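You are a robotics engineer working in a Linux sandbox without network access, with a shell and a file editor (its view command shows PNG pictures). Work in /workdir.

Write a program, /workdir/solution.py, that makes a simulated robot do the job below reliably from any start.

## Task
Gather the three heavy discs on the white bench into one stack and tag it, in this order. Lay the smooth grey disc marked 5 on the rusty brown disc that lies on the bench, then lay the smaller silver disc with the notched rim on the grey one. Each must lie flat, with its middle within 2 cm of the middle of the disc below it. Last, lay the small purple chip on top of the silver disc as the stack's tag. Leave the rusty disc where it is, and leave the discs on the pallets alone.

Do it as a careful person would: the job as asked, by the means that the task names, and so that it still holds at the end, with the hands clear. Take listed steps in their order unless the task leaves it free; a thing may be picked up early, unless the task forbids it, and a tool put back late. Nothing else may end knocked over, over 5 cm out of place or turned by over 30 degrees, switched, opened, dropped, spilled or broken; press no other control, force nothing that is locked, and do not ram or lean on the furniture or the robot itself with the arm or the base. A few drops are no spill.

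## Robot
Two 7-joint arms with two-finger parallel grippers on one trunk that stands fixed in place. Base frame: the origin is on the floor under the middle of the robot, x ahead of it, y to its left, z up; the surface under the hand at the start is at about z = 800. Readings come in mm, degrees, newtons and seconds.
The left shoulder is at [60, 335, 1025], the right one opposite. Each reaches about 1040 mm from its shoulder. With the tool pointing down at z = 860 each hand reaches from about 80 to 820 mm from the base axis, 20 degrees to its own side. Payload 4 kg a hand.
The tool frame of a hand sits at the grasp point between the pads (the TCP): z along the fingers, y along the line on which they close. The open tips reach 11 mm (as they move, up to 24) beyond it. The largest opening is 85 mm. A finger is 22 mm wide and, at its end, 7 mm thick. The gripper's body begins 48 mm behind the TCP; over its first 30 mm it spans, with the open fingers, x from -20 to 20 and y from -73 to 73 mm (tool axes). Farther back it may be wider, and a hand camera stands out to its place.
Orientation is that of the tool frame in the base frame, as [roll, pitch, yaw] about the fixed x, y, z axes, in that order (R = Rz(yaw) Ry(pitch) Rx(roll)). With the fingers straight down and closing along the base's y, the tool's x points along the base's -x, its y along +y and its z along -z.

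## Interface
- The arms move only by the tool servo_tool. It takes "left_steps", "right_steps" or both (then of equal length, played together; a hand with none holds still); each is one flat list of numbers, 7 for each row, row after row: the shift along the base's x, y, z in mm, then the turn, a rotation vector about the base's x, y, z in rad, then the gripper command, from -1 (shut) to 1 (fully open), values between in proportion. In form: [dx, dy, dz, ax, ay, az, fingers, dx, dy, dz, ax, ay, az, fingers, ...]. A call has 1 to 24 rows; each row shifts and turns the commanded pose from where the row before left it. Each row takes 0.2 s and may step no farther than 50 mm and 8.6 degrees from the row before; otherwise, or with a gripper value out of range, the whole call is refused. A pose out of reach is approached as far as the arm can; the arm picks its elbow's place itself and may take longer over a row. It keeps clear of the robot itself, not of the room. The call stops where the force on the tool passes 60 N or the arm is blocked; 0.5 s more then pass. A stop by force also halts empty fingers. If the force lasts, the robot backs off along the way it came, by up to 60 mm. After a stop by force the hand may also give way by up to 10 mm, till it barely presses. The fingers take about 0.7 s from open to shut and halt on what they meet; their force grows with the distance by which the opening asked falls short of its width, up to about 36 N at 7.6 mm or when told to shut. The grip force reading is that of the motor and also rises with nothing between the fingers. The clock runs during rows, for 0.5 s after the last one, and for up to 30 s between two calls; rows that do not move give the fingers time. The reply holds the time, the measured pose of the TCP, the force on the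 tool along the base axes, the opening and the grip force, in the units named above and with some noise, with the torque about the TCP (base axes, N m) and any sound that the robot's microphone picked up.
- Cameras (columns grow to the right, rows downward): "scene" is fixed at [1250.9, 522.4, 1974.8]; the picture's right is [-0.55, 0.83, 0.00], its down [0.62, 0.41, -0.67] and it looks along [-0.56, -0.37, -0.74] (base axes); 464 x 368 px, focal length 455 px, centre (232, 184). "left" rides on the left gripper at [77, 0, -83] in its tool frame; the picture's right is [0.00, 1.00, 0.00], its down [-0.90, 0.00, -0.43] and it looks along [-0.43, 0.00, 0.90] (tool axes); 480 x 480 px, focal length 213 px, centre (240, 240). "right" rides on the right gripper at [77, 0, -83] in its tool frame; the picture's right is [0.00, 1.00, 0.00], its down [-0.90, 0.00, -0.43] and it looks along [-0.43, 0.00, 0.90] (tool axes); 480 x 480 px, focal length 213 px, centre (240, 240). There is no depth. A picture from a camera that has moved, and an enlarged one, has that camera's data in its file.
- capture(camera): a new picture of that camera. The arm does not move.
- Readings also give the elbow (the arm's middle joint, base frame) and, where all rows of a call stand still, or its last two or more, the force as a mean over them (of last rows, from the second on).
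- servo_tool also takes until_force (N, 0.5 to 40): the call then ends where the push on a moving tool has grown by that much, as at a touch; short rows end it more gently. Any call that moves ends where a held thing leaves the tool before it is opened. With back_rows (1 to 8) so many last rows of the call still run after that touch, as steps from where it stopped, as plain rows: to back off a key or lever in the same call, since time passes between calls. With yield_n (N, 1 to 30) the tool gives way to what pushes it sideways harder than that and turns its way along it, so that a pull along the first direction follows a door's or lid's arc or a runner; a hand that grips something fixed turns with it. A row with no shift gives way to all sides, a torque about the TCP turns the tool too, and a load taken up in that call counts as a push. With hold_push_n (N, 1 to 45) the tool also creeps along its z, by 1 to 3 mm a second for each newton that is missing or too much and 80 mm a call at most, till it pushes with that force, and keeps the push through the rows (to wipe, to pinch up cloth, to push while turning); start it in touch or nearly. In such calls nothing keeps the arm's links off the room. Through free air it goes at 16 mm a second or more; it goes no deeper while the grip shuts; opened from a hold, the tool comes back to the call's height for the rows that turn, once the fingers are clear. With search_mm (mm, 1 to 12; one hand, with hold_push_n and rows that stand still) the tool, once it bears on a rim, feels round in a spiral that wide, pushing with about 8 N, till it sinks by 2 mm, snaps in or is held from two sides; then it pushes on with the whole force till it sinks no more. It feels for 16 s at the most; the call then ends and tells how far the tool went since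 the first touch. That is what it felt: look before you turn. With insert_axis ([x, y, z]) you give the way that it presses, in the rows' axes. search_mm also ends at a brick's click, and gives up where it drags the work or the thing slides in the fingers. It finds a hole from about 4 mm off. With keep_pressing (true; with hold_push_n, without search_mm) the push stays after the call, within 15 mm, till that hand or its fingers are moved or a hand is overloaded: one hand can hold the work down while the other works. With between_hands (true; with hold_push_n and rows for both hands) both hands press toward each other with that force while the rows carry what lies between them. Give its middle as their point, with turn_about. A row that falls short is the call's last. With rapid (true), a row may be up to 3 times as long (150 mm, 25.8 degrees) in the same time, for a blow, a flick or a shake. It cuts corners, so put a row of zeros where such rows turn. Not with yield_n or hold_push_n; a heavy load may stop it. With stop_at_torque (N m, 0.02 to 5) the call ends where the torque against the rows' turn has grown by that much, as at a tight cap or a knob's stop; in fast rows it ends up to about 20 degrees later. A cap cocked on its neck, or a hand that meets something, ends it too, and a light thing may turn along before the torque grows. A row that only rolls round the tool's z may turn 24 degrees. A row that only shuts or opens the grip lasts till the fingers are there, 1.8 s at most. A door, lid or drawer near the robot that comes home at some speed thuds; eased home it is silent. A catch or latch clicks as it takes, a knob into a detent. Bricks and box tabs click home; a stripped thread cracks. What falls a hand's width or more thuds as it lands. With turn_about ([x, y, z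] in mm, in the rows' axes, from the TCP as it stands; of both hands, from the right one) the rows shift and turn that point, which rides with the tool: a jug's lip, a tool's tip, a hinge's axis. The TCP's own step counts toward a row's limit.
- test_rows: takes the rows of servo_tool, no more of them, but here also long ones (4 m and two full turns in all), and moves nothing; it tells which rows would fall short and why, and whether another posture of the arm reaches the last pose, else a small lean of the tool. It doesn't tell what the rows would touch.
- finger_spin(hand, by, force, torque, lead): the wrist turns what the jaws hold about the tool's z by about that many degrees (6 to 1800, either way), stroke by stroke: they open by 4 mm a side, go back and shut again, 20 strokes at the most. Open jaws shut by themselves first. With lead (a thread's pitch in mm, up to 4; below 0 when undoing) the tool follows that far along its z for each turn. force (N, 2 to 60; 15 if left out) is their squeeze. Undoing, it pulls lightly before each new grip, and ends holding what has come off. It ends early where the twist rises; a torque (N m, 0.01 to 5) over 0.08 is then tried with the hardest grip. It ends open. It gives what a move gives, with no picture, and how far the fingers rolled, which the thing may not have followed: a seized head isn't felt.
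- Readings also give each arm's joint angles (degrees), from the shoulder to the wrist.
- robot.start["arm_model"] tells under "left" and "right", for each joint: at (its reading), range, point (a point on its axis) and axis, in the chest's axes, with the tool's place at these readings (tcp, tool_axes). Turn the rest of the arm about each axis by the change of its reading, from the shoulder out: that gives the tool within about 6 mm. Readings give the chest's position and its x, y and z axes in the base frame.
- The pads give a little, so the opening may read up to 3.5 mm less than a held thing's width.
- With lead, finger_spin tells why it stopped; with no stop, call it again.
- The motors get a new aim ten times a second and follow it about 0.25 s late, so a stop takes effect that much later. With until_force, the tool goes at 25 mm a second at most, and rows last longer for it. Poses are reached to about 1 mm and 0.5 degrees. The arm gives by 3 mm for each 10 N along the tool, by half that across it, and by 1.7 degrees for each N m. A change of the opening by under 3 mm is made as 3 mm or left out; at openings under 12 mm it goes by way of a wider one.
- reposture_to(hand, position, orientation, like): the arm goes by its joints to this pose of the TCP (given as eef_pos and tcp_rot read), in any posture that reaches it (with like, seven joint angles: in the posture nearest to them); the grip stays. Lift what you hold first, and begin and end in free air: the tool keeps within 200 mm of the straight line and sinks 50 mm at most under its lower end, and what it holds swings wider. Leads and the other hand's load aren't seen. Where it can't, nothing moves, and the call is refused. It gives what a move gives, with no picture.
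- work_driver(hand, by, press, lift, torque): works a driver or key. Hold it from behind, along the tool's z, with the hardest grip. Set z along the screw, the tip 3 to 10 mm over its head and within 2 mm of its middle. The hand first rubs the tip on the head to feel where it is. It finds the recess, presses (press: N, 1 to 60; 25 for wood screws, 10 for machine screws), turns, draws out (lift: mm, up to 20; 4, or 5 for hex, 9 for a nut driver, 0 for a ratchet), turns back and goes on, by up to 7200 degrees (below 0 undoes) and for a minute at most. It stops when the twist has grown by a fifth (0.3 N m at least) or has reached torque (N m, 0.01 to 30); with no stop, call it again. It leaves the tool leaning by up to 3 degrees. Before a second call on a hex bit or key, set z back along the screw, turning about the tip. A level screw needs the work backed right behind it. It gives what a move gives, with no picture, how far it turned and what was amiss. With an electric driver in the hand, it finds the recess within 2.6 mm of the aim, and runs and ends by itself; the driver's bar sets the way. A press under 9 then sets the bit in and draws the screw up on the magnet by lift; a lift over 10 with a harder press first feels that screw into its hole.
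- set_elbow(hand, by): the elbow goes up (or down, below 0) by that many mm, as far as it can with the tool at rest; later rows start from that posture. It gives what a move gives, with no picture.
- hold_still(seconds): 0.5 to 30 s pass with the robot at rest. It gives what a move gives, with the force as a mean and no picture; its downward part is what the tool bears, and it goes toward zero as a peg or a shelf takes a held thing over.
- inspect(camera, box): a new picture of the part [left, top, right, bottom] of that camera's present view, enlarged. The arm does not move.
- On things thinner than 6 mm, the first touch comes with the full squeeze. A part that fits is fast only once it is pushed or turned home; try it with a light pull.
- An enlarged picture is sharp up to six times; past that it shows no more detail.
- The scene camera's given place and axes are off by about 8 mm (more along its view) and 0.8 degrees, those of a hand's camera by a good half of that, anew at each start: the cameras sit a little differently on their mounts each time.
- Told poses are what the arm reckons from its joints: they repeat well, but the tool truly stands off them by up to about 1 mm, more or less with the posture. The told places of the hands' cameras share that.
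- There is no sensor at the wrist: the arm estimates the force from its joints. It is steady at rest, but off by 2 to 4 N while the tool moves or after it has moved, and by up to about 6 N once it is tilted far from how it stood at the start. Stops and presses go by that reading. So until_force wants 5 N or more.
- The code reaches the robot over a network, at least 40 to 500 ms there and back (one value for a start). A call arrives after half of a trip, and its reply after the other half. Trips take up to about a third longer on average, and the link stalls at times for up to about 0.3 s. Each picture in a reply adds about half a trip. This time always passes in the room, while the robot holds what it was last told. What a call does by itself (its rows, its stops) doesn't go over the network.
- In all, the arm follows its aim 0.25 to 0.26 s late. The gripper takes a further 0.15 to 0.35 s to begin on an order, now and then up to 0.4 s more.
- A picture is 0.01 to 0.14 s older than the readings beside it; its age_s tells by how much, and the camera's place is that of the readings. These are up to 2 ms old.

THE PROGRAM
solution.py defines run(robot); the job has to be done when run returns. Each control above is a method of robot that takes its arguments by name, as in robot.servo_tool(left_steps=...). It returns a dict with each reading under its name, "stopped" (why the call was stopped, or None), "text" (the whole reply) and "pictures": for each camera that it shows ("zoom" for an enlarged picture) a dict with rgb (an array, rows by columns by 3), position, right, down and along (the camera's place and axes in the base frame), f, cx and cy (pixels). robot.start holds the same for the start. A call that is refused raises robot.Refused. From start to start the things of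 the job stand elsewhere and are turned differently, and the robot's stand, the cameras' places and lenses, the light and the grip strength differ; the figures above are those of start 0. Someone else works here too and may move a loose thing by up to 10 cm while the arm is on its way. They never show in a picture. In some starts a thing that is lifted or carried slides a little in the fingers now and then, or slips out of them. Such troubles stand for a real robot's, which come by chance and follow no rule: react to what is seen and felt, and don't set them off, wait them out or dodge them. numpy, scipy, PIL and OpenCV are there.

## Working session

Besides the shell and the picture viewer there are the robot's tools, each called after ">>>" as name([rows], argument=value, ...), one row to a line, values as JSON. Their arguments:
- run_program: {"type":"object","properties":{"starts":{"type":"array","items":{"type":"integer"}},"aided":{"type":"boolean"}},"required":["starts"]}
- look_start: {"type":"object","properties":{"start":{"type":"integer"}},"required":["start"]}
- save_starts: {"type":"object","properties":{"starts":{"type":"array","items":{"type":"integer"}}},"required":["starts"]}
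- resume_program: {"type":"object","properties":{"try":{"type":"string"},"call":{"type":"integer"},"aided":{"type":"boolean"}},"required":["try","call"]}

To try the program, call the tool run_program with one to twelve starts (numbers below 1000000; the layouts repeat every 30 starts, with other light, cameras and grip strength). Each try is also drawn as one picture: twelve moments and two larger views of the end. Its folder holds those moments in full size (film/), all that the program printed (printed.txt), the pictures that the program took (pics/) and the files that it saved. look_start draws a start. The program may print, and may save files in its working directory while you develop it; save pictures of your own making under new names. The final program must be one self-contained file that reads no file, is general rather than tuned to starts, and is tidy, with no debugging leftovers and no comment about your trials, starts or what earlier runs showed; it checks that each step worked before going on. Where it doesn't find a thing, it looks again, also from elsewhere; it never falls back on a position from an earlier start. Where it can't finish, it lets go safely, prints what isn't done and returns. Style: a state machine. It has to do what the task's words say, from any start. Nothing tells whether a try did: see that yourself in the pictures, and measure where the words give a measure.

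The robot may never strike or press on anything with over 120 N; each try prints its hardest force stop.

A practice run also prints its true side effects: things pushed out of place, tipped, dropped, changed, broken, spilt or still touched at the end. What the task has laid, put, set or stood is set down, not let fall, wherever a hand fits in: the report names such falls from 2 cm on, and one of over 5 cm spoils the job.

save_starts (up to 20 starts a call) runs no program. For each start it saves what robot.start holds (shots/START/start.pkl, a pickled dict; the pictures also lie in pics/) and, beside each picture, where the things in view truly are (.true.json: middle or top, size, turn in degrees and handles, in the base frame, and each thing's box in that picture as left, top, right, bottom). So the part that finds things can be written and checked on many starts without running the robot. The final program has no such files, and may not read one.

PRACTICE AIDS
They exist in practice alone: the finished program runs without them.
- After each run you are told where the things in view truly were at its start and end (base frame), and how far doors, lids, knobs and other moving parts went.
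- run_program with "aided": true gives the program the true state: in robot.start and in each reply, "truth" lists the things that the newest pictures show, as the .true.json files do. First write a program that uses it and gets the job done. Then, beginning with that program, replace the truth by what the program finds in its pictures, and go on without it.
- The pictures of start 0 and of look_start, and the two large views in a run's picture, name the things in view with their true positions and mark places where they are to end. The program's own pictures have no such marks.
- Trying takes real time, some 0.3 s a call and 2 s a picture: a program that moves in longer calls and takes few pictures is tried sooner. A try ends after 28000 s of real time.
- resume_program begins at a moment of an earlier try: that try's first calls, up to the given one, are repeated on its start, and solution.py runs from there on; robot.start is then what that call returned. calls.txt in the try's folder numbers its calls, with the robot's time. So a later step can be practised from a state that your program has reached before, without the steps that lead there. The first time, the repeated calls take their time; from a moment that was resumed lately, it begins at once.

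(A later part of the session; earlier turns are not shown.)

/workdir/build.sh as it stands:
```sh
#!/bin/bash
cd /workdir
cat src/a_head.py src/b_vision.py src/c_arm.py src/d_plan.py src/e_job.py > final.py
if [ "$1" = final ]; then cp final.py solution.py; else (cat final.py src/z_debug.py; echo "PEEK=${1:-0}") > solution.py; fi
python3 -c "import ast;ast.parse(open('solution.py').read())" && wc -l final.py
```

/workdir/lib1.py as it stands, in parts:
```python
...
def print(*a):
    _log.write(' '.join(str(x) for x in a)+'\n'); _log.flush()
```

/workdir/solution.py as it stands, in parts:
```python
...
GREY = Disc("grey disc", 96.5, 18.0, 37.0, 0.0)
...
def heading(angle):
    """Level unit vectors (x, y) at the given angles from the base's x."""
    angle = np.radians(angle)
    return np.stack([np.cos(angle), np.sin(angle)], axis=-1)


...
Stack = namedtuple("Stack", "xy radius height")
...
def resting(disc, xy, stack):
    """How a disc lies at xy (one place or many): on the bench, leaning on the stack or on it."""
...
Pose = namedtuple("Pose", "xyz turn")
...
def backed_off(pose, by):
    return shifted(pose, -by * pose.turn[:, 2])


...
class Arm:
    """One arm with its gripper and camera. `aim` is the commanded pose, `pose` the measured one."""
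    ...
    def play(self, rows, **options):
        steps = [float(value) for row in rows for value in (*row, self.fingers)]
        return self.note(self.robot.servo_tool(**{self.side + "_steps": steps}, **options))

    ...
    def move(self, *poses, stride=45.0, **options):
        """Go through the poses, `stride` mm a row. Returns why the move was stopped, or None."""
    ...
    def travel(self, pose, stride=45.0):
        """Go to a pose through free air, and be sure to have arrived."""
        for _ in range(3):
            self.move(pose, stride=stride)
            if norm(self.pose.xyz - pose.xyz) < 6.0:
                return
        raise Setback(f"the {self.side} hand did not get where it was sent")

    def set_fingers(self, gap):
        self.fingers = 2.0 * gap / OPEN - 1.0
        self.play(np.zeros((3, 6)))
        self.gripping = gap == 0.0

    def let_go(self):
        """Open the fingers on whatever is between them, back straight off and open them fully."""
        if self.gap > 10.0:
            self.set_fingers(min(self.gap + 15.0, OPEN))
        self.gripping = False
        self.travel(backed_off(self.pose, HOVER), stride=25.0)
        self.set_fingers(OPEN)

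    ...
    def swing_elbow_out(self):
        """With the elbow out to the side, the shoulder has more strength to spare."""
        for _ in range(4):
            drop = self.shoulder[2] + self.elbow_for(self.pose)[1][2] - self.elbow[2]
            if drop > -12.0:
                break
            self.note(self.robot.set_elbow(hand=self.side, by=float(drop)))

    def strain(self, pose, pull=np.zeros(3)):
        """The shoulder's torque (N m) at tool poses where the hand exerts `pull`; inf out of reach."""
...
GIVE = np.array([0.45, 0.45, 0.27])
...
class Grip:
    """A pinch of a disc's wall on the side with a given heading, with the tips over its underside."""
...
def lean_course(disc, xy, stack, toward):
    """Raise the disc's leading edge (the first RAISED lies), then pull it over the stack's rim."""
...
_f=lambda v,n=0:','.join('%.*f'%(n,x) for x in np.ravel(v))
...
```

>>> run_program(starts=[1,5,21,28,25,23], aided=true)

```text
start 1: the program ran to its end; ended at 299 s after 157 calls; force stops 0; side effects: none; picture: runs/015_start1/film.png
truly, at the start (base frame, mm): steel disc middle [623.0, -51.0, 809.0], turned -106.0 degrees; rusty disc middle [752.0, 203.0, 809.0], turned -80.0 degrees; turned disc middle [579.0, -395.0, 808.0], turned 78.0 degrees; plastic chip middle [677.0, 551.0, 801.0], turned -2.0 degrees
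truly, at the end (base frame, mm): steel disc middle [575.0, 76.0, 809.0], turned -108.0 degrees; rusty disc middle [752.0, 203.0, 809.0], turned -80.0 degrees; turned disc middle [579.0, -395.0, 808.0], turned 78.0 degrees; plastic chip middle [677.0, 551.0, 801.0], turned -2.0 degrees; lot card middle [530.0, -630.0, 800.0], its own corners [[489.0, -569.0, 800.0], [495.0, -695.0, 800.0], [571.0, -691.0, 800.0], [565.0, -565.0, 801.0]], 100% lying open; bore plug middle [580.0, 740.0, 857.0], turned -90.0 degrees; ink pad middle [650.0, -640.0, 808.0], turned 0.0 degrees; demagnetiser switch middle [760.0, -611.0, 839.0], turned to 8.0 degrees (shut 8.0, open -8.0); lot card middle [530.0, -790.0, 801.0], its own corners [[494.0, -725.0, 800.0], [490.0, -852.0, 800.0], [566.0, -855.0, 800.0], [570.0, -728.0, 800.0]], 100% lying open
truly, parts that move: demagnetiser switch turns from 8 (shut) to -8 (open) degrees: 8 at the start, 8 to 8 on the way, 8 at the end
Not done: laying the grey disc on the stack, laying the silver disc on the stack, tagging the stack with the chip.

start 5: the program ran to its end; ended at 292 s after 140 calls; force stops 0; side effects: none; picture: runs/015_start5/film.png
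truly, at the start (base frame, mm): steel disc middle [635.0, -167.0, 809.0], turned -111.0 degrees; rusty disc middle [687.0, 125.0, 809.0], turned -166.0 degrees; turned disc middle [552.0, -463.0, 808.0], turned -74.0 degrees; plastic chip middle [554.0, 352.0, 801.0], turned 7.0 degrees
truly, at the end (base frame, mm): steel disc middle [685.0, 123.0, 828.0], turned -114.0 degrees; rusty disc middle [688.0, 126.0, 809.0], turned -166.0 degrees; turned disc middle [686.0, 123.0, 845.0], turned -75.0 degrees; plastic chip middle [662.0, 160.0, 854.0], turned 6.0 degrees; bore plug middle [580.0, 640.0, 857.0], turned -90.0 degrees; oiling brush middle [570.0, 798.0, 909.0], turned -90.0 degrees; lot card middle [530.0, -730.0, 800.0], its own corners [[489.0, -669.0, 800.0], [495.0, -795.0, 800.0], [571.0, -792.0, 800.0], [564.0, -665.0, 801.0]], 100% lying open; brush pot middle [570.0, 770.0, 855.0], turned -90.0 degrees
truly, parts that move: magnet knob turns from -55 (shut) to 55 (open) degrees: -55 at the start, -55 to -55 on the way, -55 at the end
The discs are stacked and tagged.

start 21: the program ran to its end; ended at 296 s after 149 calls; force stops 0; side effects: none; picture: runs/015_start21/film.png
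truly, at the start (base frame, mm): steel disc middle [703.0, -60.0, 809.0], turned 82.0 degrees; rusty disc middle [617.0, 188.0, 809.0], turned 175.0 degrees; turned disc middle [630.0, -410.0, 808.0], turned 49.0 degrees; plastic chip middle [522.0, 411.0, 801.0], turned -57.0 degrees
truly, at the end (base frame, mm): steel disc middle [540.0, -15.0, 809.0], turned 86.0 degrees; rusty disc middle [617.0, 188.0, 809.0], turned 175.0 degrees; turned disc middle [630.0, -410.0, 808.0], turned 49.0 degrees; plastic chip middle [522.0, 411.0, 801.0], turned -57.0 degrees; lot card middle [530.0, -630.0, 800.0], its own corners [[489.0, -569.0, 800.0], [495.0, -695.0, 800.0], [571.0, -692.0, 800.0], [565.0, -565.0, 801.0]], 100% lying open; ink pad middle [650.0, -640.0, 808.0], turned 0.0 degrees; demagnetiser switch middle [759.0, -611.0, 839.0], turned to 8.0 degrees (shut 8.0, open -8.0); lot card middle [530.0, -790.0, 801.0], its own corners [[494.0, -725.0, 800.0], [490.0, -852.0, 800.0], [566.0, -855.0, 800.0], [570.0, -728.0, 800.0]], 100% lying open
truly, parts that move: demagnetiser switch turns from 8 (shut) to -8 (open) degrees: 8 at the start, 8 to 8 on the way, 8 at the end
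Not done: laying the grey disc on the stack, laying the silver disc on the stack, tagging the stack with the chip.

start 28: the program ran to its end; ended at 372 s after 193 calls; force stops 0; side effects: none; picture: runs/015_start28/film.png
truly, at the start (base frame, mm): steel disc middle [742.0, -142.0, 809.0], turned 102.0 degrees; rusty disc middle [648.0, 164.0, 809.0], turned -32.0 degrees; turned disc middle [667.0, -364.0, 808.0], turned 1.0 degrees; plastic chip middle [537.0, 523.0, 801.0], turned -52.0 degrees; lot card middle [530.0, -680.0, 800.0], its own corners [[489.0, -619.0, 800.0], [495.0, -745.0, 800.0], [571.0, -741.0, 800.0], [565.0, -615.0, 801.0]], 100% lying open; ink pad middle [650.0, -690.0, 808.0], turned 0.0 degrees; lot card middle [530.0, -840.0, 801.0], its own corners [[494.0, -775.0, 800.0], [490.0, -902.0, 800.0], [566.0, -905.0, 800.0], [570.0, -778.0, 800.0]], 100% lying open; rubber stamp middle [630.0, -850.0, 837.0], turned -90.0 degrees; demagnetiser switch middle [760.0, -661.0, 839.0], turned to 8.0 degrees (shut 8.0, open -8.0); demagnetiser start key middle [759.0, -814.0, 840.0], slid to -0.0 (shut 0.0, open 4.0)
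truly, at the end (base frame, mm): steel disc middle [647.0, 167.0, 828.0], turned 95.0 degrees; rusty disc middle [649.0, 165.0, 809.0], turned -32.0 degrees; turned disc middle [646.0, 169.0, 845.0], turned 4.0 degrees; plastic chip middle [625.0, 208.0, 854.0], turned -42.0 degrees; bore plug middle [580.0, 690.0, 857.0], turned -90.0 degrees; lot card middle [530.0, -680.0, 800.0], its own corners [[489.0, -619.0, 800.0], [495.0, -745.0, 800.0], [571.0, -741.0, 800.0], [565.0, -615.0, 801.0]], 100% lying open; ink pad middle [650.0, -690.0, 808.0], turned 0.0 degrees; brush pot middle [570.0, 820.0, 855.0], turned -90.0 degrees
truly, parts that move: demagnetiser switch turns from 8 (shut) to -8 (open) degrees: 8 at the start, 8 to 8 on the way, 8 at the end; demagnetiser start key slides from 0 (shut) to 4 (open) mm: -0 at the start, -0 to -0 on the way, -0 at the end; magnet knob turns from -55 (shut) to 55 (open) degrees: -55 at the start, -55 to -55 on the way, -55 at the end
Setback: the fingers did not close on the chip.
Setback: the chip slipped out.
Setback: the chip slipped out.
The discs are stacked and tagged.

start 25: the program ran to its end; ended at 262 s after 138 calls; force stops 0; side effects: none; picture: runs/015_start25/film.png
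truly, at the start (base frame, mm): steel disc middle [657.0, -99.0, 809.0], turned 179.0 degrees; rusty disc middle [537.0, 128.0, 809.0], turned 104.0 degrees; turned disc middle [595.0, -412.0, 808.0], turned 150.0 degrees; plastic chip middle [648.0, 606.0, 801.0], turned 25.0 degrees; bore plug middle [530.0, 690.0, 857.0], turned -90.0 degrees
truly, at the end (base frame, mm): steel disc middle [537.0, 125.0, 828.0], turned 174.0 degrees; rusty disc middle [537.0, 128.0, 809.0], turned 104.0 degrees; turned disc middle [537.0, 128.0, 845.0], turned 146.0 degrees; plastic chip middle [550.0, 172.0, 854.0], turned 24.0 degrees; bore plug middle [530.0, 690.0, 857.0], turned -90.0 degrees; lot card middle [480.0, -680.0, 800.0], its own corners [[439.0, -619.0, 800.0], [445.0, -745.0, 800.0], [521.0, -742.0, 800.0], [514.0, -615.0, 801.0]], 100% lying open; ink pad middle [600.0, -690.0, 808.0], turned 0.0 degrees; demagnetiser switch middle [709.0, -661.0, 839.0], turned to 8.0 degrees (shut 8.0, open -8.0); oiling brush middle [520.0, 848.0, 909.0], turned -90.0 degrees; brush pot middle [520.0, 820.0, 855.0], turned -90.0 degrees
truly, parts that move: demagnetiser switch turns from 8 (shut) to -8 (open) degrees: 8 at the start, 8 to 8 on the way, 8 at the end; magnet knob turns from -55 (shut) to 55 (open) degrees: -55 at the start, -55 to -55 on the way, -55 at the end
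The discs are stacked and tagged.

start 23: the program ran to its end; ended at 300 s after 147 calls; force stops 1, the hardest at 63 N; side effects: none; picture: runs/015_start23/film.png
truly, at the start (base frame, mm): steel disc middle [598.0, -174.0, 809.0], turned -82.0 degrees; rusty disc middle [654.0, 140.0, 809.0], turned -154.0 degrees; turned disc middle [555.0, -491.0, 808.0], turned 176.0 degrees; plastic chip middle [714.0, 444.0, 801.0], turned -84.0 degrees
truly, at the end (base frame, mm): steel disc middle [655.0, 143.0, 828.0], turned -86.0 degrees; rusty disc middle [654.0, 140.0, 809.0], turned -154.0 degrees; turned disc middle [658.0, 143.0, 845.0], turned 175.0 degrees; plastic chip middle [669.0, 186.0, 854.0], turned -84.0 degrees; bore plug middle [580.0, 690.0, 857.0], turned -90.0 degrees; lot card middle [530.0, -680.0, 800.0], its own corners [[489.0, -619.0, 800.0], [495.0, -745.0, 800.0], [571.0, -741.0, 800.0], [565.0, -615.0, 801.0]], 100% lying open; ink pad middle [650.0, -690.0, 808.0], turned 0.0 degrees; oiling brush middle [570.0, 848.0, 909.0], turned -90.0 degrees; brush pot middle [570.0, 820.0, 855.0], turned -90.0 degrees
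truly, parts that move: demagnetiser switch turns from 8 (shut) to -8 (open) degrees: 8 at the start, 8 to 8 on the way, 8 at the end; magnet knob turns from -55 (shut) to 55 (open) degrees: -55 at the start, -55 to -55 on the way, -55 at the end
The discs are stacked and tagged.
```

```bash
cd /workdir && python3 sm.py 015; grep -n -A28 '^LEAN' runs/015_start1/log.txt | head -70 | cut -c1-260
```

```text
015_start1 t 294 grip 21 err [(2.7, 'grey'), (2.8, 'grey')] score [(0.8, 'grey'), (0.8, 'grey')]
     surv stag1(l) stag1 lean(l24) SLIP stag1(l) stag1 lean(l24) SLIP stag1(l) stag1 lean(l24) SLIP stag1 lean(l24) stag1(l) stag1 lean(l24) SLIP stag1(l) fini reco
015_start21 t 290 grip 26 err [(2.9, 'rust'), (3.1, 'rust')] score [(0.83, 'grey'), (0.84, 'grey')]
     surv stag1(r) stag1 lean(l24) SLIP stag1 lean(l24) SLIP stag1 lean(l24) SLIP stag1 lean(l24) SLIP stag1(l) stag1 lean(l24) SLIP stag1(l) stag1 lean(l24) SLIP stag1(l) fini reco
015_start23 t 295 grip 27 err [(2.4, 'rust'), (2.8, 'grey')] score [(0.71, 'silv'), (0.73, 'silv')]
     surv stag1(l) stag1 lean(l24) SLIP stag1 lean(l24) slid(r12) stag2(r) stag2 lean(l24) slid(r12) pick lay_ fini reco
015_start25 t 258 grip 21 err [(2.0, 'silv'), (2.4, 'grey')] score [(0.8, 'grey'), (0.81, 'silv')]
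     surv stag1(l) stag1 lean(l) slid(l) stag2(r) stag2 lean(r) slid(r) pick lay_ fini reco
015_start28 t 366 grip 38 err [(2.3, 'grey'), (2.5, 'grey')] score [(0.71, 'silv'), (0.71, 'silv')]
     surv stag1(r) stag1 lean(l24) slid(l24) stag2(r) stag2 lean(l24) slid(l12) pick !!'the fingers did not close on the chip') reco surv pick lay_ SLIP !!'the chip slipped out') reco surv pick lay_ SLIP !!'the chip slipped out') reco surv pick lay_ fini reco
015_start5 t 286 grip 43 err [(3.5, 'grey'), (4.5, 'rust')] score [(0.69, 'rust'), (0.82, 'grey')]
     surv stag1(r) stag1 lean(l24) slid(l24) stag2(r) stag2 lean(l24) slid(l24) pick lay_ fini reco
54:LEAN 1 t81 rust 759,209 grey 575,97 silv 581,-399
55-    plan left side 31 lean 24 8 3.7
56-    look 14 left 605,164,907 q -32,64,-84,92,63,60,2 | ste 574,94,809 t0 | rus 752,203,809 t0 | tur 579,-395,808 t0 | pla 677,551,801 t0
57-      saw grey 0.88 575,96 err 1.2,2.4,0.0
58-      l t90 p 617.9,141.5,849.6 e 0.0,-0.4,-0.1 er 0.1,0.1,-0.2 F -0,-1,1 T 0.2,0.0,-0.0 g 84.7/0 q -27,68,-79,92,69,55,-1 
59-      l t93 p 626.3,133.4,824.4 e 1.7,2.7,4.0 er 0.5,-0.6,0.8 F -3,4,7 T 0.1,-0.4,0.3 g 86.4/2 q -25,70,-76,91,72,52,-4 
60-      l t95 p 623.8,128.7,825.3 e -2.5,-4.7,0.9 er -0.6,0.5,-0.6 F -7,-0,9 T 0.1,-0.2,0.2 g 72.1/21 q -25,70,-76,91,71,52,-3 
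61-      l t98 p 621.7,131.3,845.0 e 1.8,3.5,-7.3 er -0.5,0.6,0.4 F -1,-1,-0 T 0.0,-0.1,0.3 g 0.0/18 q -24,64,-74,98,79,50,-13 stopped in row 10 (left hand): the held thing left the tool; the commanded pose is now the measured one
62-    look 15 left 590,157,931 q -31,56,-82,100,68,55,-7 | ste 574,97,809 t0 | rus 752,203,809 t0 | tur 579,-395,808 t0 | pla 677,551,801 t0
63-      saw rust 0.98 751,205 err -0.9,1.7,0.0
64-      saw grey 0.87 575,99 err 0.8,1.6,0.0
65-STAGE 1 t102 rust 751,205 grey 575,99 silv 581,-399
66-    plan left side 270 lean 0 20 -0.3
67-    look 16 left 574,38,913 q 2,69,-86,63,69,96,114 | ste 574,97,809 t0 | rus 752,203,809 t0 | tur 579,-395,808 t0 | pla 677,551,801 t0
68-      saw grey 0.80 574,98 err 0.1,1.1,0.0
69-      l t110 p 574.2,38.2,849.5 e 0.1,0.2,0.2 er -0.1,0.1,0.2 F 0,1,-0 T -0.2,0.2,0.2 g 85.3/0 q 1,74,-84,68,72,90,111 
70-      l t113 p 574.6,38.2,816.6 e 0.5,0.2,-0.7 er 0.2,-0.2,-0.1 F 1,1,2 T -0.2,0.2,0.1 g 85.3/0 q 1,76,-82,70,74,87,110 
71-      l t114 p 574.3,36.3,817.9 e -0.3,-1.9,1.3 er 0.1,0.3,0.5 F 1,-4,3 T 0.4,0.3,0.3 g 71.1/22 q 2,76,-82,69,74,88,110 
72-      l t119 p 577.2,19.4,816.9 e 3.4,10.3,-0.4 er 0.9,-0.2,-0.1 F -0,16,2 T -0.7,0.1,-0.1 g 71.1/21 q 4,76,-82,66,74,89,111 
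73-      l t120 p 575.4,16.2,817.1 e 4.9,10.7,-0.6 er 0.9,-0.3,-0.4 F 2,12,0 T 0.2,-0.1,-0.0 g 71.1/21 q 5,76,-82,66,74,89,111 
74-      l t122 p 575.4,16.2,817.0 e -0.5,-0.3,-0.3 er 0.6,-0.2,-0.5 F -2,-1,0 T 0.5,-0.0,0.1 g 71.1/22 q 5,76,-81,66,74,88,111 
75-      l t124 p 576.3,16.9,816.9 e 0.4,0.4,-0.4 er -0.1,-0.1,-0.5 F -2,2,-0 T -0.3,-0.2,-0.0 g 85.3/0 q 4,76,-82,67,74,88,111 
76-    look 17 left 576,18,911 q 5,69,-86,60,70,96,115 | ste 576,77,809 t0 | rus 752,203,809 t0 | tur 579,-395,808 t0 | pla 677,551,801 t0
77-      saw grey 0.80 576,78 err 0.4,0.9,0.0
78-STAGE 1 t126 rust 751,205 grey 576,78 silv 581,-399
79:LEAN 1 t126 rust 751,205 grey 576,78 silv 581,-399
80-    plan left side 36 lean 24 8 3.8
81-    look 18 left 601,147,906 q -30,63,-84,94,66,59,-7 | ste 576,77,809 t0 | rus 752,203,809 t0 | tur 579,-395,808 t0 | pla 677,551,801 t0
82-      saw grey 0.89 577,79 err 1.1,1.7,0.0
83-      l t136 p 615.6,127.6,850.3 e -0.3,0.0,0.6 er 0.2,0.1,0.1 F -3,0,1 T -0.0,-0.3,0.1 g 85.3/0 q -25,67,-78,93,72,55,-11 
84-      l t138 p 623.6,117.5,820.0 e 0.1,0.4,-0.4 er -0.2,-0.2,0.1 F -2,2,1 T -0.4,-0.2,0.2 g 85.3/0 q -24,70,-75,93,75,51,-12 
85-      l t140 p 622.0,115.1,821.6 e -1.6,-2.4,1.6 er -0.4,0.3,0.7 F -5,-0,3 T -0.3,-0.1,0.2 g 71.7/20 q -23,70,-75,93,75,51,-13 
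86-      l t144 p 617.7,116.3,844.4 e -1.3,2.5,-7.9 er 1.3,0.3,-0.8 F -3,-1,-26 T 0.0,-0.3,0.1 g 71.1/20 q -20,62,-72,98,82,52,-21 
87-      l t144 p 619.2,114.5,846.8 e -1.2,3.2,-7.2 er 1.1,0.7,-1.4 F -5,1,-26 T -0.0,-0.2,-0.2 g 70.7/19 q -20,63,-73,97,81,52,-19 
88-      l t146 p 632.4,118.2,860.3 e -32.8,-29.1,8.0 er -0.2,-0.6,-0.5 F 0,0,-0 T -0.1,-0.0,0.1 g 47.9/2 q -21,62,-73,96,80,51,-18 stopped in row 3 (left hand): the held thing left the tool; the commanded pose is now the measured one
89-      l t149 p 634.2,121.4,844.9 e -1.6,0.5,24.5 er -0.1,-0.7,-0.3 F -12,8,41 T 0.1,0.1,0.1 g 0.0/12 q -24,68,-77,90,72,54,-8 
90-    look 19 left 608,153,930 q -30,61,-85,91,63,61,-4 | ste 579,82,809 t0 | rus 752,203,809 t0 | tur 579,-395,808 t0 | pla 677,551,801 t0
91-      saw rust 0.99 751,205 err -0.6,1.6,0.0
92-      saw grey 0.91 580,84 err 1.1,2.1,0.0
93-STAGE 1 t153 rust 751,205 grey 580,84 silv 581,-399
94-    plan left side 240 lean 0 20 -0.3
95-    look 20 left 549,33,911 q 2,71,-91,69,72,98,138 | ste 579,82,809 t0 | rus 752,203,809 t0 | tur 579,-395,808 t0 | pla 677,551,801 t0
96-      saw grey 0.85 579,84 err 0.1,1.7,0.0
97-      l t162 p 548.9,31.6,849.2 e -0.1,-0.1,-0.1 er 0.1,-0.1,0.0 F -2,1,0 T -0.2,-0.3,0.0 g 85.3/0 q 1,76,-89,73,76,93,136 
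98-      l t165 p 548.8,31.5,817.8 e -0.2,-0.2,0.5 er -0.1,-0.1,0.0 F -0,1,0 T -0.2,0.0,0.1 g 85.3/0 q 1,78,-88,75,78,91,135 
99-      l t167 p 548.4,30.2,818.5 e -0.4,-1.3,0.7 er -0.3,0.3,-0.0 F -2,1,1 T -0.2,0.1,-0.0 g 71.1/22 q 1,78,-88,75,78,91,135 
100-      l t172 p 548.1,29.4,817.7 e 7.6,11.3,0.4 er 0.9,-0.4,0.5 F 8,12,2 T -0.3,0.0,-0.0 g 70.7/21 q 2,78,-87,74,78,91,134 
101-      l t173 p 543.3,22.7,817.3 e 6.8,10.3,-0.0 er 0.9,-0.4,0.8 F 8,12,2 T -0.2,0.1,0.0 g 70.7/20 q 2,78,-87,74,78,91,132 
102-      l t174 p 543.3,22.7,817.4 e 0.6,-0.7,0.1 er 0.9,-0.5,0.8 F 1,-4,0 T 0.1,-0.1,0.6 g 70.7/22 q 2,78,-86,75,78,91,133 
103-      l t176 p 543.3,22.6,817.3 e 0.6,-0.8,-0.0 er 0.9,-0.5,0.8 F 0,2,-1 T -0.2,0.1,0.1 g 85.3/0 q 2,78,-86,75,78,91,133 
104-    look 21 left 543,22,911 q 4,70,-90,68,72,98,136 | ste 573,75,809 t0 | rus 752,203,809 t0 | tur 579,-395,808 t0 | pla 677,551,801 t0
105-      saw grey 0.84 573,77 err 0.3,1.5,0.0
106-STAGE 1 t179 rust 751,205 grey 573,77 silv 581,-399
107:LEAN 1 t179 rust 751,205 grey 573,77 silv 581,-399
108-    plan left side 36 lean 24 8 3.8
109-    look 22 left 598,146,907 q -30,62,-84,94,66,58,-8 | ste 573,75,809 t0 | rus 752,203,809 t0 | tur 579,-395,808 t0 | pla 677,551,801 t0
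110-      saw grey 0.89 574,77 err 1.5,2.0,0.0
111-      l t189 p 613.4,125.5,849.3 e -0.1,-0.2,-0.4 er -0.0,0.0,-0.0 F -1,1,-0 T -0.2,-0.1,0.2 g 85.3/0 q -25,67,-78,94,72,54,-11 
112-      l t191 p 621.3,114.8,821.0 e 0.2,-0.3,0.6 er -0.0,0.0,-0.0 F -1,-1,1 T 0.1,-0.1,0.3 g 85.3/0 q -23,69,-75,93,74,51,-12 
113-      l t193 p 620.0,113.1,821.6 e -1.3,-1.7,0.6 er -0.2,0.1,0.4 F -2,-3,2 T -0.1,0.3,0.1 g 72.1/21 q -23,69,-75,93,74,51,-13 
114-      l t197 p 617.5,113.8,851.9 e 0.9,1.9,-0.4 er 0.3,-0.2,-0.2 F -1,-0,1 T 0.1,-0.1,0.1 g 0.0/16 q -20,61,-72,98,82,50,-22 stopped in row 11 (left hand): the held thing left the tool; the commanded pose is now the measured one
115-    look 23 left 583,137,938 q -27,53,-82,101,71,56,-16 | ste 573,80,809 t0 | rus 752,203,809 t0 | tur 579,-395,808 t0 | pla 677,551,801 t0
116-      saw rust 0.99 751,205 err -1.0,1.7,0.0
117-      saw grey 0.91 574,82 err 1.1,2.2,0.0
118-STAGE 1 t201 rust 751,205 grey 574,82 silv 581,-399
119:LEAN 1 t201 rust 751,205 grey 574,82 silv 581,-399
120-    plan left side 35 lean 24 8 3.7
121-    look 24 left 600,151,907 q -30,62,-83,94,64,58,-5 | ste 573,80,809 t0 | rus 752,203,809 t0 | tur 579,-395,808 t0 | pla 677,551,801 t0
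122-      saw grey 0.88 574,82 err 1.2,2.4,0.0
123-      l t206 p 613.9,130.1,849.1 e -0.2,-0.3,-0.6 er -0.0,0.0,-0.4 F -1,0,0 T -0.1,-0.1,0.1 g 85.3/0 q -26,67,-77,93,70,53,-8 
```

```bash
cd /workdir && grep -A20 '^LEAN' runs/015_start21/log.txt | head -42 | cut -c1-260; grep -B8 -A8 -n '6[0-9] N\|force on' runs/015_start23/log.txt | cut -c1-260 | head -80
```

```text
LEAN 1 t88 rust 618,188 grey 535,-18 silv 626,-410
    plan left side 68 lean 24 8 3.2
    look 14 left 517,54,907 q -11,60,-88,106,85,73,105 | ste 535,-19,809 t0 | rus 617,188,809 t0 | tur 630,-410,808 t0 | pla 522,411,801 t0
      saw grey 0.91 537,-18 err 2.0,1.4,0.0
      l t102 p 544.8,43.8,849.1 e 0.8,-0.6,-0.6 er 0.1,0.1,-0.3 F 1,-0,2 T -0.1,0.4,0.1 g 85.2/0 q -9,67,-82,104,92,70,104 
      l t105 p 556.0,40.6,821.2 e -0.1,1.1,0.8 er 0.1,0.1,0.2 F -1,1,1 T -0.1,0.1,-0.0 g 85.2/0 q -8,69,-78,103,96,68,103 
      l t107 p 554.9,37.9,822.5 e -1.1,-2.7,1.3 er -0.4,-0.0,-0.1 F -1,-2,4 T -0.1,0.2,0.0 g 72.4/27 q -8,69,-79,103,96,68,103 
      l t110 p 555.2,36.4,851.3 e 1.2,2.0,-1.0 er -0.2,-0.1,0.2 F -0,0,2 T -0.1,0.2,0.0 g 56.0/2 q -0,64,-76,100,93,76,104 stopped in row 10 (left hand): the held thing left the tool; the commanded pose is now the measured one
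      l t113 p 556.8,40.3,844.8 e -0.2,0.1,24.4 er 0.0,-0.9,0.2 F -8,7,42 T 0.4,0.4,0.1 g 0.0/17 q -8,66,-79,103,94,68,104 
    look 15 left 519,55,931 q -12,58,-89,105,83,74,106 | ste 535,-16,809 t0 | rus 617,188,809 t0 | tur 630,-410,808 t0 | pla 522,411,801 t0
      saw rust 0.99 620,188 err 3.1,-0.0,0.0
      saw grey 0.92 537,-15 err 1.7,1.0,0.0
STAGE 1 t117 rust 620,188 grey 537,-15 silv 626,-410
LEAN 1 t117 rust 620,188 grey 537,-15 silv 626,-410
    plan left side 68 lean 24 8 3.2
    look 16 left 520,56,907 q -12,60,-87,106,85,72,105 | ste 535,-16,809 t0 | rus 617,188,809 t0 | tur 630,-410,808 t0 | pla 522,411,801 t0
      saw grey 0.91 537,-15 err 1.7,1.1,0.0
      l t123 p 544.1,47.6,849.2 e 0.1,0.6,-0.5 er 0.0,0.1,-0.1 F -1,0,1 T -0.1,0.1,0.0 g 85.2/0 q -9,66,-81,105,92,69,104 
      l t126 p 555.9,41.7,820.7 e -0.1,-0.4,0.3 er 0.0,0.1,-0.1 F 0,0,2 T -0.0,0.2,0.1 g 85.2/0 q -8,69,-78,103,95,67,104 
      l t127 p 555.4,40.5,821.7 e -0.5,-1.2,1.0 er -0.5,-0.2,-0.2 F -0,-3,3 T 0.0,0.3,0.3 g 72.4/27 q -8,69,-78,104,96,67,104 
      l t131 p 554.8,39.1,850.8 e 0.9,2.1,-1.5 er -0.1,0.2,0.2 F -0,0,2 T -0.0,0.2,-0.1 g 0.0/20 q -1,64,-76,100,92,75,105 stopped in row 10 (left hand): the held thing left the tool; the commanded pose is now the measured one
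    look 17 left 514,41,936 q -2,55,-84,101,82,80,107 | ste 535,-13,809 t0 | rus 617,188,809 t0 | tur 630,-410,808 t0 | pla 522,411,801 t0
      saw rust 1.00 620,188 err 2.6,0.2,0.0
      saw grey 0.91 537,-12 err 1.9,1.0,0.0
STAGE 1 t135 rust 620,188 grey 537,-12 silv 626,-410
LEAN 1 t135 rust 620,188 grey 537,-12 silv 626,-410
    plan left side 68 lean 24 8 3.2
    look 18 left 521,60,907 q -12,60,-87,106,85,72,106 | ste 535,-13,809 t0 | rus 617,188,809 t0 | tur 630,-410,808 t0 | pla 522,411,801 t0
      saw grey 0.91 537,-12 err 1.8,0.9,0.0
      l t141 p 544.6,50.0,848.7 e 0.3,0.1,-1.0 er 0.2,0.4,-0.3 F -0,0,3 T 0.0,0.2,-0.0 g 85.2/0 q -10,66,-81,104,92,68,105 
      l t143 p 556.3,45.3,821.3 e 0.0,0.4,0.9 er -0.3,0.1,0.1 F 0,-0,2 T 0.0,0.1,0.1 g 85.2/0 q -9,68,-78,104,95,66,104 
      l t145 p 555.5,43.6,822.2 e -0.8,-1.7,0.9 er -0.2,-0.1,-0.2 F -1,-3,4 T 0.1,0.0,0.1 g 72.4/27 q -8,68,-78,104,96,66,104 
      l t148 p 556.1,40.1,854.1 e 1.9,0.3,1.8 er 0.4,-0.2,0.3 F -0,0,3 T -0.1,0.2,0.1 g 62.0/1 q -1,64,-76,100,92,76,105 stopped in row 11 (left hand): the held thing left the tool; the commanded pose is now the measured one
      l t152 p 557.8,44.5,844.8 e -0.3,0.4,24.4 er -0.2,-0.9,0.0 F -9,8,43 T 0.5,0.4,0.2 g 0.0/17 q -9,67,-80,103,94,68,105 
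    look 19 left 521,60,930 q -13,58,-89,105,83,72,107 | ste 534,-10,809 t0 | rus 617,188,809 t0 | tur 630,-410,808 t0 | pla 522,411,801 t0
      saw rust 0.99 620,188 err 2.8,0.1,0.0
      saw grey 0.90 536,-8 err 2.2,1.7,0.0
STAGE 1 t156 rust 620,188 grey 536,-8 silv 626,-410
LEAN 1 t156 rust 620,188 grey 536,-8 silv 626,-410
    plan left side 67 lean 24 8 3.0
    look 20 left 521,64,908 q -13,60,-87,106,84,71,107 | ste 534,-10,809 t0 | rus 617,188,809 t0 | tur 630,-410,808 t0 | pla 522,411,801 t0
      saw grey 0.91 536,-9 err 2.2,1.4,0.0
67-    plan left side 59 lean 24 8 4.4
68-    look 16 left 530,18,908 q -8,64,-88,100,86,73,116 | ste 537,-55,809 t0 | rus 654,140,809 t0 | tur 555,-491,808 t0 | pla 714,444,801 t0
69-      saw grey 0.91 537,-55 err -0.2,-0.5,0.0
70-      l t110 p 553.2,5.4,850.1 e 0.3,0.6,0.4 er 0.1,-0.3,0.1 F 0,0,1 T -0.1,0.2,-0.0 g 85.2/0 q -6,69,-83,99,93,69,114 
71-      l t112 p 564.6,-2.2,820.6 e 0.5,-0.4,0.2 er -0.2,0.1,-0.0 F 0,-0,1 T 0.1,0.2,0.1 g 85.2/0 q -4,72,-80,97,95,67,114 
72-      l t114 p 565.2,-1.2,821.2 e 0.6,1.0,0.6 er 0.1,-0.0,0.1 F 2,2,1 T 0.1,0.0,0.1 g 71.7/28 q -5,72,-80,97,95,67,114 
73-      l t117 p 559.6,-4.6,844.1 e -1.7,2.0,-8.2 er 0.3,0.7,0.3 F 4,2,-22 T -0.3,0.1,0.1 g 71.7/28 q 3,67,-77,95,94,75,114 
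74-      l t118 p 561.0,-6.2,848.1 e -2.0,2.4,-6.2 er 0.4,0.5,-0.6 F 1,5,-22 T -0.2,0.3,-0.4 g 71.1/27 q 2,67,-78,95,93,74,115 
75:      l t121 p 580.4,25.3,854.0 e -15.6,-26.7,1.7 er -1.1,0.2,-0.9 F -3,-1,4 T -0.6,0.8,-0.4 g 55.2/11 q -4,68,-80,97,95,74,118 stopped in row 10 (left hand): the force on the tool changed by as much as was asked; the commanded pose now l
76:      l t124 p 583.3,25.8,859.2 e 1.7,-3.0,38.8 er 0.2,-1.9,-0.0 F -0,1,3 T -0.3,0.2,-0.1 g 0.0/22 q -9,69,-83,97,93,68,119 stopped in row 10 (left hand): the force on the tool passed its limit at 63 N (the readings are from after the
77-    look 17 left 546,45,943 q -13,61,-92,100,83,74,121 | ste 559,-14,819 t6 | rus 654,140,809 t0 | tur 555,-491,808 t0 | pla 714,444,801 t0
78-      saw rust 0.94 652,139 err -1.7,-1.0,0.0
79-      saw grey 0.94 560,-14 err 0.1,-1.2,-0.5
80-SLIDE 1 t128 rust 652,139 grey 560,-14 silv 559,-493
81-    plan right side -121 lean 12 21 3.1
82-    look 18 right 504,-64,914 q -4,61,-87,94,74,86,60 | ste 559,-14,819 t6 | rus 654,140,809 t0 | tur 555,-491,808 t0 | pla 714,444,801 t0
83-      saw grey 0.93 561,-13 err 1.1,-0.3,-0.4
84-      r t140 p 519.2,-64.3,854.5 e -0.5,0.4,-0.1 er -0.1,0.1,-0.1 F -1,-0,3 T -0.1,-0.2,-0.1 g 85.2/0 q -4,66,-82,95,80,82,58 
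--
134-      r t259 p 630.2,95.1,861.2 e -0.3,0.4,1.8 er 0.1,-0.0,-0.5 F -2,-2,0 T 0.1,-0.5,0.2 g 76.5/0 q 28,75,-72,34,78,93,91 
135-    look 25 right 614,104,954 q 34,68,-70,23,76,101,97 | ste 655,143,828 t0 | rus 654,140,809 t0 | tur 658,143,845 t0 | pla 714,444,801 t0
136-      saw silv 0.90 660,143 err 2.2,0.1,-1.0
137-PICK_CHIP 3 t263 rust 652,139 grey 658,142 silv 660,143
138-    look 26 left 713,440,905 q -24,66,-61,39,54,92,75 | ste 655,143,828 t0 | rus 654,140,809 t0 | tur 658,143,845 t0 | pla 714,444,801 t0
139-      chip ('0.89', '713,443', 800.0, np.float64(96.0), ('-1,-1', 0))
140-      l t275 p 713.9,442.9,879.0 e 0.9,-0.1,0.2 er -0.2,-0.2,0.3 F 1,2,-1 T -0.2,0.2,0.0 g 58.5/0 q -26,68,-61,43,54,88,73 
141-      l t276 p 712.7,442.9,826.3 e -0.3,-0.1,-0.5 er 0.3,0.1,-0.2 F -0,0,1 T -0.1,-0.0,0.2 g 58.5/0 q -26,70,-59,47,54,83,72 
142:      l t279 p 712.5,443.0,819.2 e -0.5,0.0,8.4 er -0.1,-0.1,-0.2 F -1,-0,2 T -0.1,0.1,0.1 g 58.5/0 q -27,71,-58,48,54,82,72 stopped in row 8 (left hand): the force on the tool changed by as much as was asked; the commanded pose now li
143-      l t280 p 712.4,443.2,822.2 e -0.6,0.2,-0.6 er -0.1,-0.1,0.3 F 0,-0,1 T -0.1,0.1,-0.1 g 58.5/0 q -27,70,-58,48,54,82,71 
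144-      l t282 p 712.5,443.2,822.3 e 0.1,0.0,0.1 er 0.0,0.0,0.0 F 0,-0,2 T -0.1,0.1,-0.0 g 39.9/27 q -27,70,-58,48,54,82,71 
145-LAY_CHIP 3 t282 rust 652,139 grey 658,142 silv 660,143
146-      l t285 p 668.5,186.4,884.6 e 0.7,-0.0,0.6 er -0.1,-0.1,-0.2 F -1,1,-0 T -0.1,-0.1,0.0 g 39.9/28 q -7,62,-59,56,49,83,46 
147-      l t286 p 668.9,186.5,881.8 e 1.1,0.1,-0.2 er -0.1,-0.0,-0.2 F -0,1,-1 T -0.1,-0.2,-0.0 g 39.9/28 q -7,62,-58,56,50,83,46 
148:      l t289 p 668.5,186.3,875.8 e 0.7,-0.1,9.8 er -0.1,-0.3,-0.2 F 0,1,1 T -0.1,-0.1,0.0 g 39.9/28 q -7,62,-58,57,50,82,46 stopped in row 7 (left hand): the force on the tool changed by as much as was asked; the commanded pose now li
149-      l t290 p 668.6,186.2,875.8 e 0.1,-0.1,-0.3 er 0.0,-0.0,0.0 F 0,0,1 T -0.0,-0.1,0.0 g 39.9/28 q -7,62,-58,57,50,82,46 
150-      l t292 p 668.6,186.1,875.8 e 0.1,-0.2,-0.3 er 0.4,0.3,0.0 F 0,0,1 T 0.1,0.0,-0.0 g 55.2/0 q -7,63,-58,56,50,82,46 
151-    look 27 left 668,185,970 q -3,58,-58,44,46,94,51 | ste 655,143,828 t0 | rus 654,140,809 t0 | tur 658,143,845 t0 | pla 669,186,854 t0
152-      chip ('0.89', '668,186', 852.0, np.float64(96.0), ('-1,0', 0))
153-FINISH 3 t295 rust 652,139 grey 658,142 silv 660,143
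154-RECOVER 3 t295 rust 652,139 grey 658,142 silv 660,143
```

```bash
cd /workdir && python3 -c "import mujoco" 2>&1; sed -n 30,62p runs/015_start21/calls.txt | cut -c1-150; echo; sed -n 30,62p runs/015_start1/calls.txt | cut -c1-100; grep -A12 '^LEAN' runs/015_start25/log.txt | head -12 | cut -c1-220;  grep -A12 '^LEAN' runs/015_start28/log.txt | head -12 | cut -c1-220
```

```text
30 64.6 s servo_tool
31 66.8 s set_elbow
32 67.1 s capture
33 68.8 s servo_tool
34 70.2 s servo_tool
35 72.7 s servo_tool
36 74.8 s servo_tool
37 79.8 s servo_tool
38 81.0 s servo_tool
39 82.4 s servo_tool
40 85.1 s servo_tool
41 86.9 s servo_tool
42 88.3 s servo_tool
43 88.6 s capture
44 93.3 s servo_tool
45 96.7 s servo_tool
46 99.0 s set_elbow
47 99.3 s capture
48 101.0 s servo_tool
49 102.5 s servo_tool
50 105.1 s servo_tool
51 107.1 s servo_tool
52 109.8 s servo_tool
53 112.6 s servo_tool
54 114.6 s servo_tool
55 117.0 s servo_tool
56 117.3 s capture
57 119.5 s servo_tool
58 119.8 s capture
59 121.7 s servo_tool
60 123.0 s servo_tool
61 125.5 s servo_tool
62 127.3 s servo_tool

30 55.1 s servo_tool
31 58.5 s servo_tool
32 60.1 s set_elbow
33 60.2 s capture
34 61.7 s servo_tool
35 63.0 s servo_tool
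36 65.2 s servo_tool
37 68.2 s servo_tool
38 73.0 s servo_tool
39 74.1 s servo_tool
40 75.2 s servo_tool
41 78.0 s servo_tool
42 79.6 s servo_tool
43 80.9 s servo_tool
44 81.1 s capture
45 86.0 s servo_tool
46 87.4 s set_elbow
47 87.5 s capture
48 89.0 s servo_tool
49 90.3 s servo_tool
50 92.6 s servo_tool
51 94.9 s servo_tool
52 97.8 s servo_tool
53 99.5 s servo_tool
54 101.8 s servo_tool
55 101.9 s capture
56 107.5 s servo_tool
57 107.7 s capture
58 109.1 s servo_tool
59 110.4 s servo_tool
60 112.7 s servo_tool
61 114.5 s servo_tool
62 119.4 s servo_tool
LEAN 1 t78 rust 536,127 grey 571,340 silv 593,-413
    plan left side -99 lean 0 8 0.0
    look 14 left 561,281,913 q -31,61,-83,85,61,87,138 | ste 572,342,809 t0 | rus 537,128,809 t0 | tur 595,-412,808 t0 | pla 648,606,801 t0
      saw grey 0.85 571,340 err -1.4,-2.0,0.0
      l t83 p 561.8,280.7,848.6 e 0.9,0.0,-0.7 er -0.1,0.2,-0.0 F -2,-0,1 T 0.1,-0.4,0.1 g 85.1/0 q -31,66,-80,89,66,81,135 
      l t86 p 560.8,280.9,816.9 e -0.1,0.2,-0.4 er -0.1,0.2,-0.0 F -1,-1,1 T 0.1,-0.2,0.1 g 85.1/0 q -31,68,-78,91,68,78,134 
      l t88 p 561.1,281.9,817.7 e 0.3,1.0,0.8 er 0.4,-0.3,-0.3 F 0,2,1 T 0.6,-0.3,-0.1 g 71.3/21 q -31,68,-78,91,68,78,134 
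      l t90 p 560.8,286.0,844.1 e -0.9,0.3,-5.1 er 0.4,0.1,-0.3 F 1,1,-24 T 0.3,-0.5,-0.4 g 71.3/22 q -37,71,-84,88,63,80,141 
      l t93 p 552.8,251.6,840.6 e 0.6,23.3,-8.6 er 1.0,0.9,0.2 F -0,-7,-14 T 0.5,-0.1,0.0 g 71.6/22 q -33,70,-83,89,63,78,136 stopped in row 7 (left hand): the force on the tool changed by as much as was asked; the comma
      l t94 p 552.5,251.5,841.0 e 0.6,1.1,8.5 er -1.6,-0.3,0.4 F -4,-3,2 T -0.5,0.1,0.2 g 71.3/22 q -33,69,-82,91,64,77,134 
      l t97 p 552.7,251.4,841.2 e 0.8,1.0,8.7 er -1.4,0.1,0.3 F -1,-0,-0 T 0.1,-0.2,0.1 g 85.1/0 q -32,68,-82,91,64,77,134 
    look 15 left 556,267,934 q -34,62,-88,84,56,86,140 | ste 562,309,819 t6 | rus 537,128,809 t0 | tur 595,-412,808 t0 | pla 648,606,801 t0
LEAN 1 t85 rust 647,165 grey 536,-24 silv 670,-361
    plan left side 60 lean 24 8 3.4
    look 14 left 531,48,907 q -13,61,-87,104,84,69,117 | ste 536,-25,809 t0 | rus 648,164,809 t0 | tur 667,-364,808 t0 | pla 537,523,801 t0
      saw grey 0.89 535,-25 err -0.6,0.1,0.0
      l t98 p 551.8,35.5,849.1 e 0.6,-0.0,-0.6 er 0.1,0.2,0.1 F 0,-1,1 T 0.2,0.3,0.1 g 85.2/0 q -10,67,-81,102,91,66,115 
      l t100 p 562.2,29.5,820.8 e -0.2,0.5,0.4 er 0.1,0.1,0.1 F 2,-2,3 T 0.2,0.5,0.3 g 85.2/0 q -8,70,-78,101,94,64,114 
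      l t102 p 562.6,28.2,821.9 e 0.4,-1.3,1.1 er -0.6,-0.1,1.3 F 2,-2,4 T -0.3,0.8,0.4 g 71.6/38 q -8,69,-78,101,94,64,112 
      l t105 p 557.8,28.2,841.5 e -1.8,4.0,-10.8 er 0.8,1.4,-0.0 F 6,-3,-22 T -0.1,0.4,0.6 g 71.6/38 q -2,66,-77,99,92,73,114 
      l t106 p 558.8,26.9,843.7 e -2.6,6.7,-13.2 er 1.8,1.3,-0.5 F 3,2,-25 T 0.1,0.0,0.2 g 71.6/37 q -1,66,-77,98,92,73,115 
      l t109 p 586.8,78.9,846.5 e -4.0,1.2,-5.8 er 0.7,1.3,-1.5 F -0,-4,-26 T 0.3,0.4,0.2 g 71.2/37 q -10,65,-77,100,92,69,122 
      l t110 p 588.7,77.2,846.2 e -4.8,2.8,-6.1 er 0.8,1.5,-2.4 F -2,2,-24 T 0.1,0.6,-0.5 g 71.2/37 q -10,65,-77,99,91,69,124 
      l t112 p 587.7,79.1,844.0 e 1.1,-1.1,6.5 er 1.3,-0.8,-1.9 F 4,-5,-6 T 0.9,-0.0,-0.1 g 71.2/37 q -12,67,-79,102,94,68,121 
```

```bash
cd /workdir && cat > exp1.py <<'E'
def T(robot,name='steel disc'):
    r=robot.capture(camera='scene')
    for t in r['truth']:
        if t['name']==name: return t
def show(robot,arm,tag):
    t=T(robot); print('  %-6s t%.1f z %.1f e %s F %s g %.1f/%.0f | %s tilt %s ft %s'%(tag,_last['r']['t'],arm.pose.xyz[2],_f(arm.pose.xyz-arm.aim.xyz,1),_f(arm.force),arm.gap,_last['r'][arm.side+'_finger_force'],t and _f(t['centre']),t and t['tilt'],t and t['foot_top_z']))
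def trial(robot,arm,side,lean,deeper=0.,stride=6.):
    disc=GREY; t=T(robot); xy=np.array(t['centre'][:2]); stack=Stack(xy+220*heading(side),94.5,18.)
    course=lean_course(disc,xy,stack,side); grip=Grip(arm,disc,side,lean,course.lies); grip.offset[2]-=deeper
    print('lean',lean,'deeper',deeper,'strain %.1f'%arm.strain(grip.pose(course.lies),course.pulls)[:4].max())
    pose=grip.pose(resting(disc,xy,None)); arm.travel(backed_off(pose,60)); arm.swing_elbow_out()
    arm.move(backed_off(pose,32)); arm.move(pose,stride=5.,until_force=10.); arm.set_fingers(0.); show(robot,arm,'grip')
    poses=grip.pose(course.lies); aims=poses.xyz+course.pulls*GIVE; ok=True
    for k in (1,2,3):
        if arm.move(Pose(aims[k],poses.turn[k]),stride=stride): ok=False; print('  SLIP'); break
        show(robot,arm,'up%d'%k)
    for k in range(3 if ok else 0):
        if arm.play(np.zeros((5,6))) or arm.gap<60: ok=False; print('  SLIP'); break
        show(robot,arm,'hold')
    if ok: arm.move(pose,stride=6.); show(robot,arm,'down')
    else: arm.play(np.zeros((3,6)))
    arm.let_go()
def run(robot):
    arm=Arm(robot,'left')
    for lean in (24,-24,12,-12,0):
        course=lean_course(GREY,np.array([535,-19.]),Stack(np.array([617,188.]),94.5,18.),68); g=Grip(arm,GREY,68,lean,course.lies); print(lean,arm.strain(g.pose(course.lies),course.pulls).round(1))
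    for lean,deeper in ((-24,0),(-24,1.5),(-12,0),(0,0)):
        trial(robot,arm,68,lean,deeper)
E
./build.sh 0; cat exp1.py >> solution.py
```

```text
1038 final.py
```

>>> resume_program(try="015_start21", call=45, aided=true)

```text
start 21: the program ran to its end; ended at 198 s after 75 calls; force stops 0; side effects: none; picture: runs/016_start21/film.png
truly, at the start (base frame, mm): steel disc middle [703.0, -60.0, 809.0], turned 82.0 degrees; rusty disc middle [617.0, 188.0, 809.0], turned 175.0 degrees; turned disc middle [630.0, -410.0, 808.0], turned 49.0 degrees; plastic chip middle [522.0, 411.0, 801.0], turned -57.0 degrees
truly, at the end (base frame, mm): steel disc middle [528.0, -17.0, 809.0], turned 82.0 degrees; rusty disc middle [617.0, 188.0, 809.0], turned 175.0 degrees; turned disc middle [630.0, -410.0, 808.0], turned 49.0 degrees; plastic chip middle [522.0, 411.0, 801.0], turned -57.0 degrees; lot card middle [530.0, -630.0, 800.0], its own corners [[489.0, -569.0, 800.0], [495.0, -695.0, 800.0], [571.0, -692.0, 800.0], [565.0, -565.0, 801.0]], 100% lying open; ink pad middle [650.0, -640.0, 808.0], turned 0.0 degrees; demagnetiser switch middle [759.0, -611.0, 839.0], turned to 8.0 degrees (shut 8.0, open -8.0); lot card middle [530.0, -790.0, 801.0], its own corners [[494.0, -725.0, 800.0], [490.0, -852.0, 800.0], [566.0, -855.0, 800.0], [570.0, -728.0, 800.0]], 100% lying open
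truly, parts that move: demagnetiser switch turns from 8 (shut) to -8 (open) degrees: 8 at the start, 8 to 8 on the way, 8 at the end
.5 40.4 40.3]
-24 [28.8 29.3 29.8 30.3 30.4 30.2 30.  29.8]
12 [36.9 37.2 37.5 37.9 37.9 37.7 37.6 37.5]
-12 [31.  31.4 31.9 32.4 32.5 32.3 32.1 32. ]
0 [33.8 34.2 34.6 35.  35.1 34.9 34.8 34.7]
lean -24 deeper 0 strain 30.3
  grip   t106.8 z 820.6 e 0.0,0.0,0.0 F 0,-1,2 g 72.8/27 | 535,-19,809 tilt 0 ft [800.0, 818.0]
  up1    t109.0 z 822.7 e -0.2,2.0,-12.5 F 5,-2,-18 g 72.8/26 | 534,-18,809 tilt 0 ft [800.0, 819.0]
  up2    t111.0 z 841.1 e -2.1,1.7,-2.7 F -2,5,-12 g 71.6/23 | 533,-18,809 tilt 0 ft [800.0, 818.0]
  SLIP
lean -24 deeper 1.5 strain 30.1
  grip   t125.2 z 819.6 e 0.0,0.0,0.0 F 0,-0,2 g 72.8/25 | 533,-18,809 tilt 0 ft [800.0, 818.0]
  up1    t127.5 z 821.6 e 0.7,0.9,-12.1 F 4,-2,-19 g 72.8/26 | 532,-18,809 tilt 0 ft [800.0, 819.0]
  up2    t129.6 z 831.6 e 0.0,1.7,-10.7 F -0,2,-20 g 72.0/25 | 531,-18,809 tilt 0 ft [800.0, 819.0]
  SLIP
lean -12 deeper 0 strain 32.1
  grip   t144.5 z 820.1 e 0.0,0.0,0.0 F 0,0,2 g 72.0/26 | 531,-17,809 tilt 0 ft [800.0, 818.0]
  up1    t146.7 z 822.1 e -0.3,1.5,-12.0 F 2,-1,-19 g 72.0/27 | 530,-17,809 tilt 0 ft [800.0, 819.0]
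  up2    t148.8 z 839.6 e -1.0,0.8,-3.0 F 2,3,-20 g 71.6/27 | 529,-18,817 tilt 5 ft [797.0, 836.0]
  up3    t150.9 z 847.6 e -0.6,0.7,-3.5 F 1,2,-22 g 71.6/26 | 529,-19,822 tilt 8 ft [796.0, 848.0]
  hold   t153.1 z 847.5 e -0.6,0.7,-3.6 F 1,1,-22 g 71.6/26 | 529,-19,822 tilt 8 ft [796.0, 848.0]
  hold   t155.4 z 847.5 e -0.6,0.7,-3.6 F 1,1,-22 g 71.6/26 | 529,-19,822 tilt 8 ft [796.0, 848.0]
  hold   t157.7 z 847.5 e -0.6,0.7,-3.6 F 1,1,-22 g 71.6/26 | 529,-19,822 tilt 8 ft [796.0, 848.0]
  down   t160.9 z 828.0 e -1.2,0.4,8.7 F -5,3,-1 g 71.6/26 | 530,-17,809 tilt 0 ft [800.0, 818.0]
lean 0 deeper 0 strain 34.6
  grip   t175.4 z 816.7 e 0.0,0.0,0.0 F 2,3,1 g 71.2/27 | 529,-17,809 tilt 0 ft [800.0, 818.0]
  up1    t177.5 z 820.1 e -0.9,2.1,-12.0 F 2,2,-19 g 71.6/26 | 528,-17,811 tilt 1 ft [800.0, 822.0]
  up2    t179.5 z 828.6 e -0.6,2.2,-12.1 F 2,4,-19 g 71.6/26 | 528,-17,816 tilt 4 ft [799.0, 833.0]
  up3    t181.5 z 841.4 e -0.8,1.7,-7.8 F 2,2,-21 g 71.2/27 | 527,-19,823 tilt 9 ft [798.0, 849.0]
  hold   t183.9 z 841.4 e -0.8,1.7,-7.8 F 2,2,-21 g 71.2/27 | 527,-19,823 tilt 9 ft [798.0, 849.0]
  hold   t186.1 z 841.4 e -0.8,1.7,-7.8 F 2,2,-21 g 71.2/27 | 527,-19,823 tilt 9 ft [798.0, 849.0]
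  hold   t188.4 z 841.4 e -0.8,1.7,-7.8 F 2,2,-21 g 71.2/27 | 527,-19,823 tilt 9 ft [798.0, 849.0]
  down   t191.6 z 818.6 e -1.3,0.7,1.3 F -0,4,-6 g 71.2/27 | 528,-17,809 tilt 0 ft [800.0, 818.0]
```

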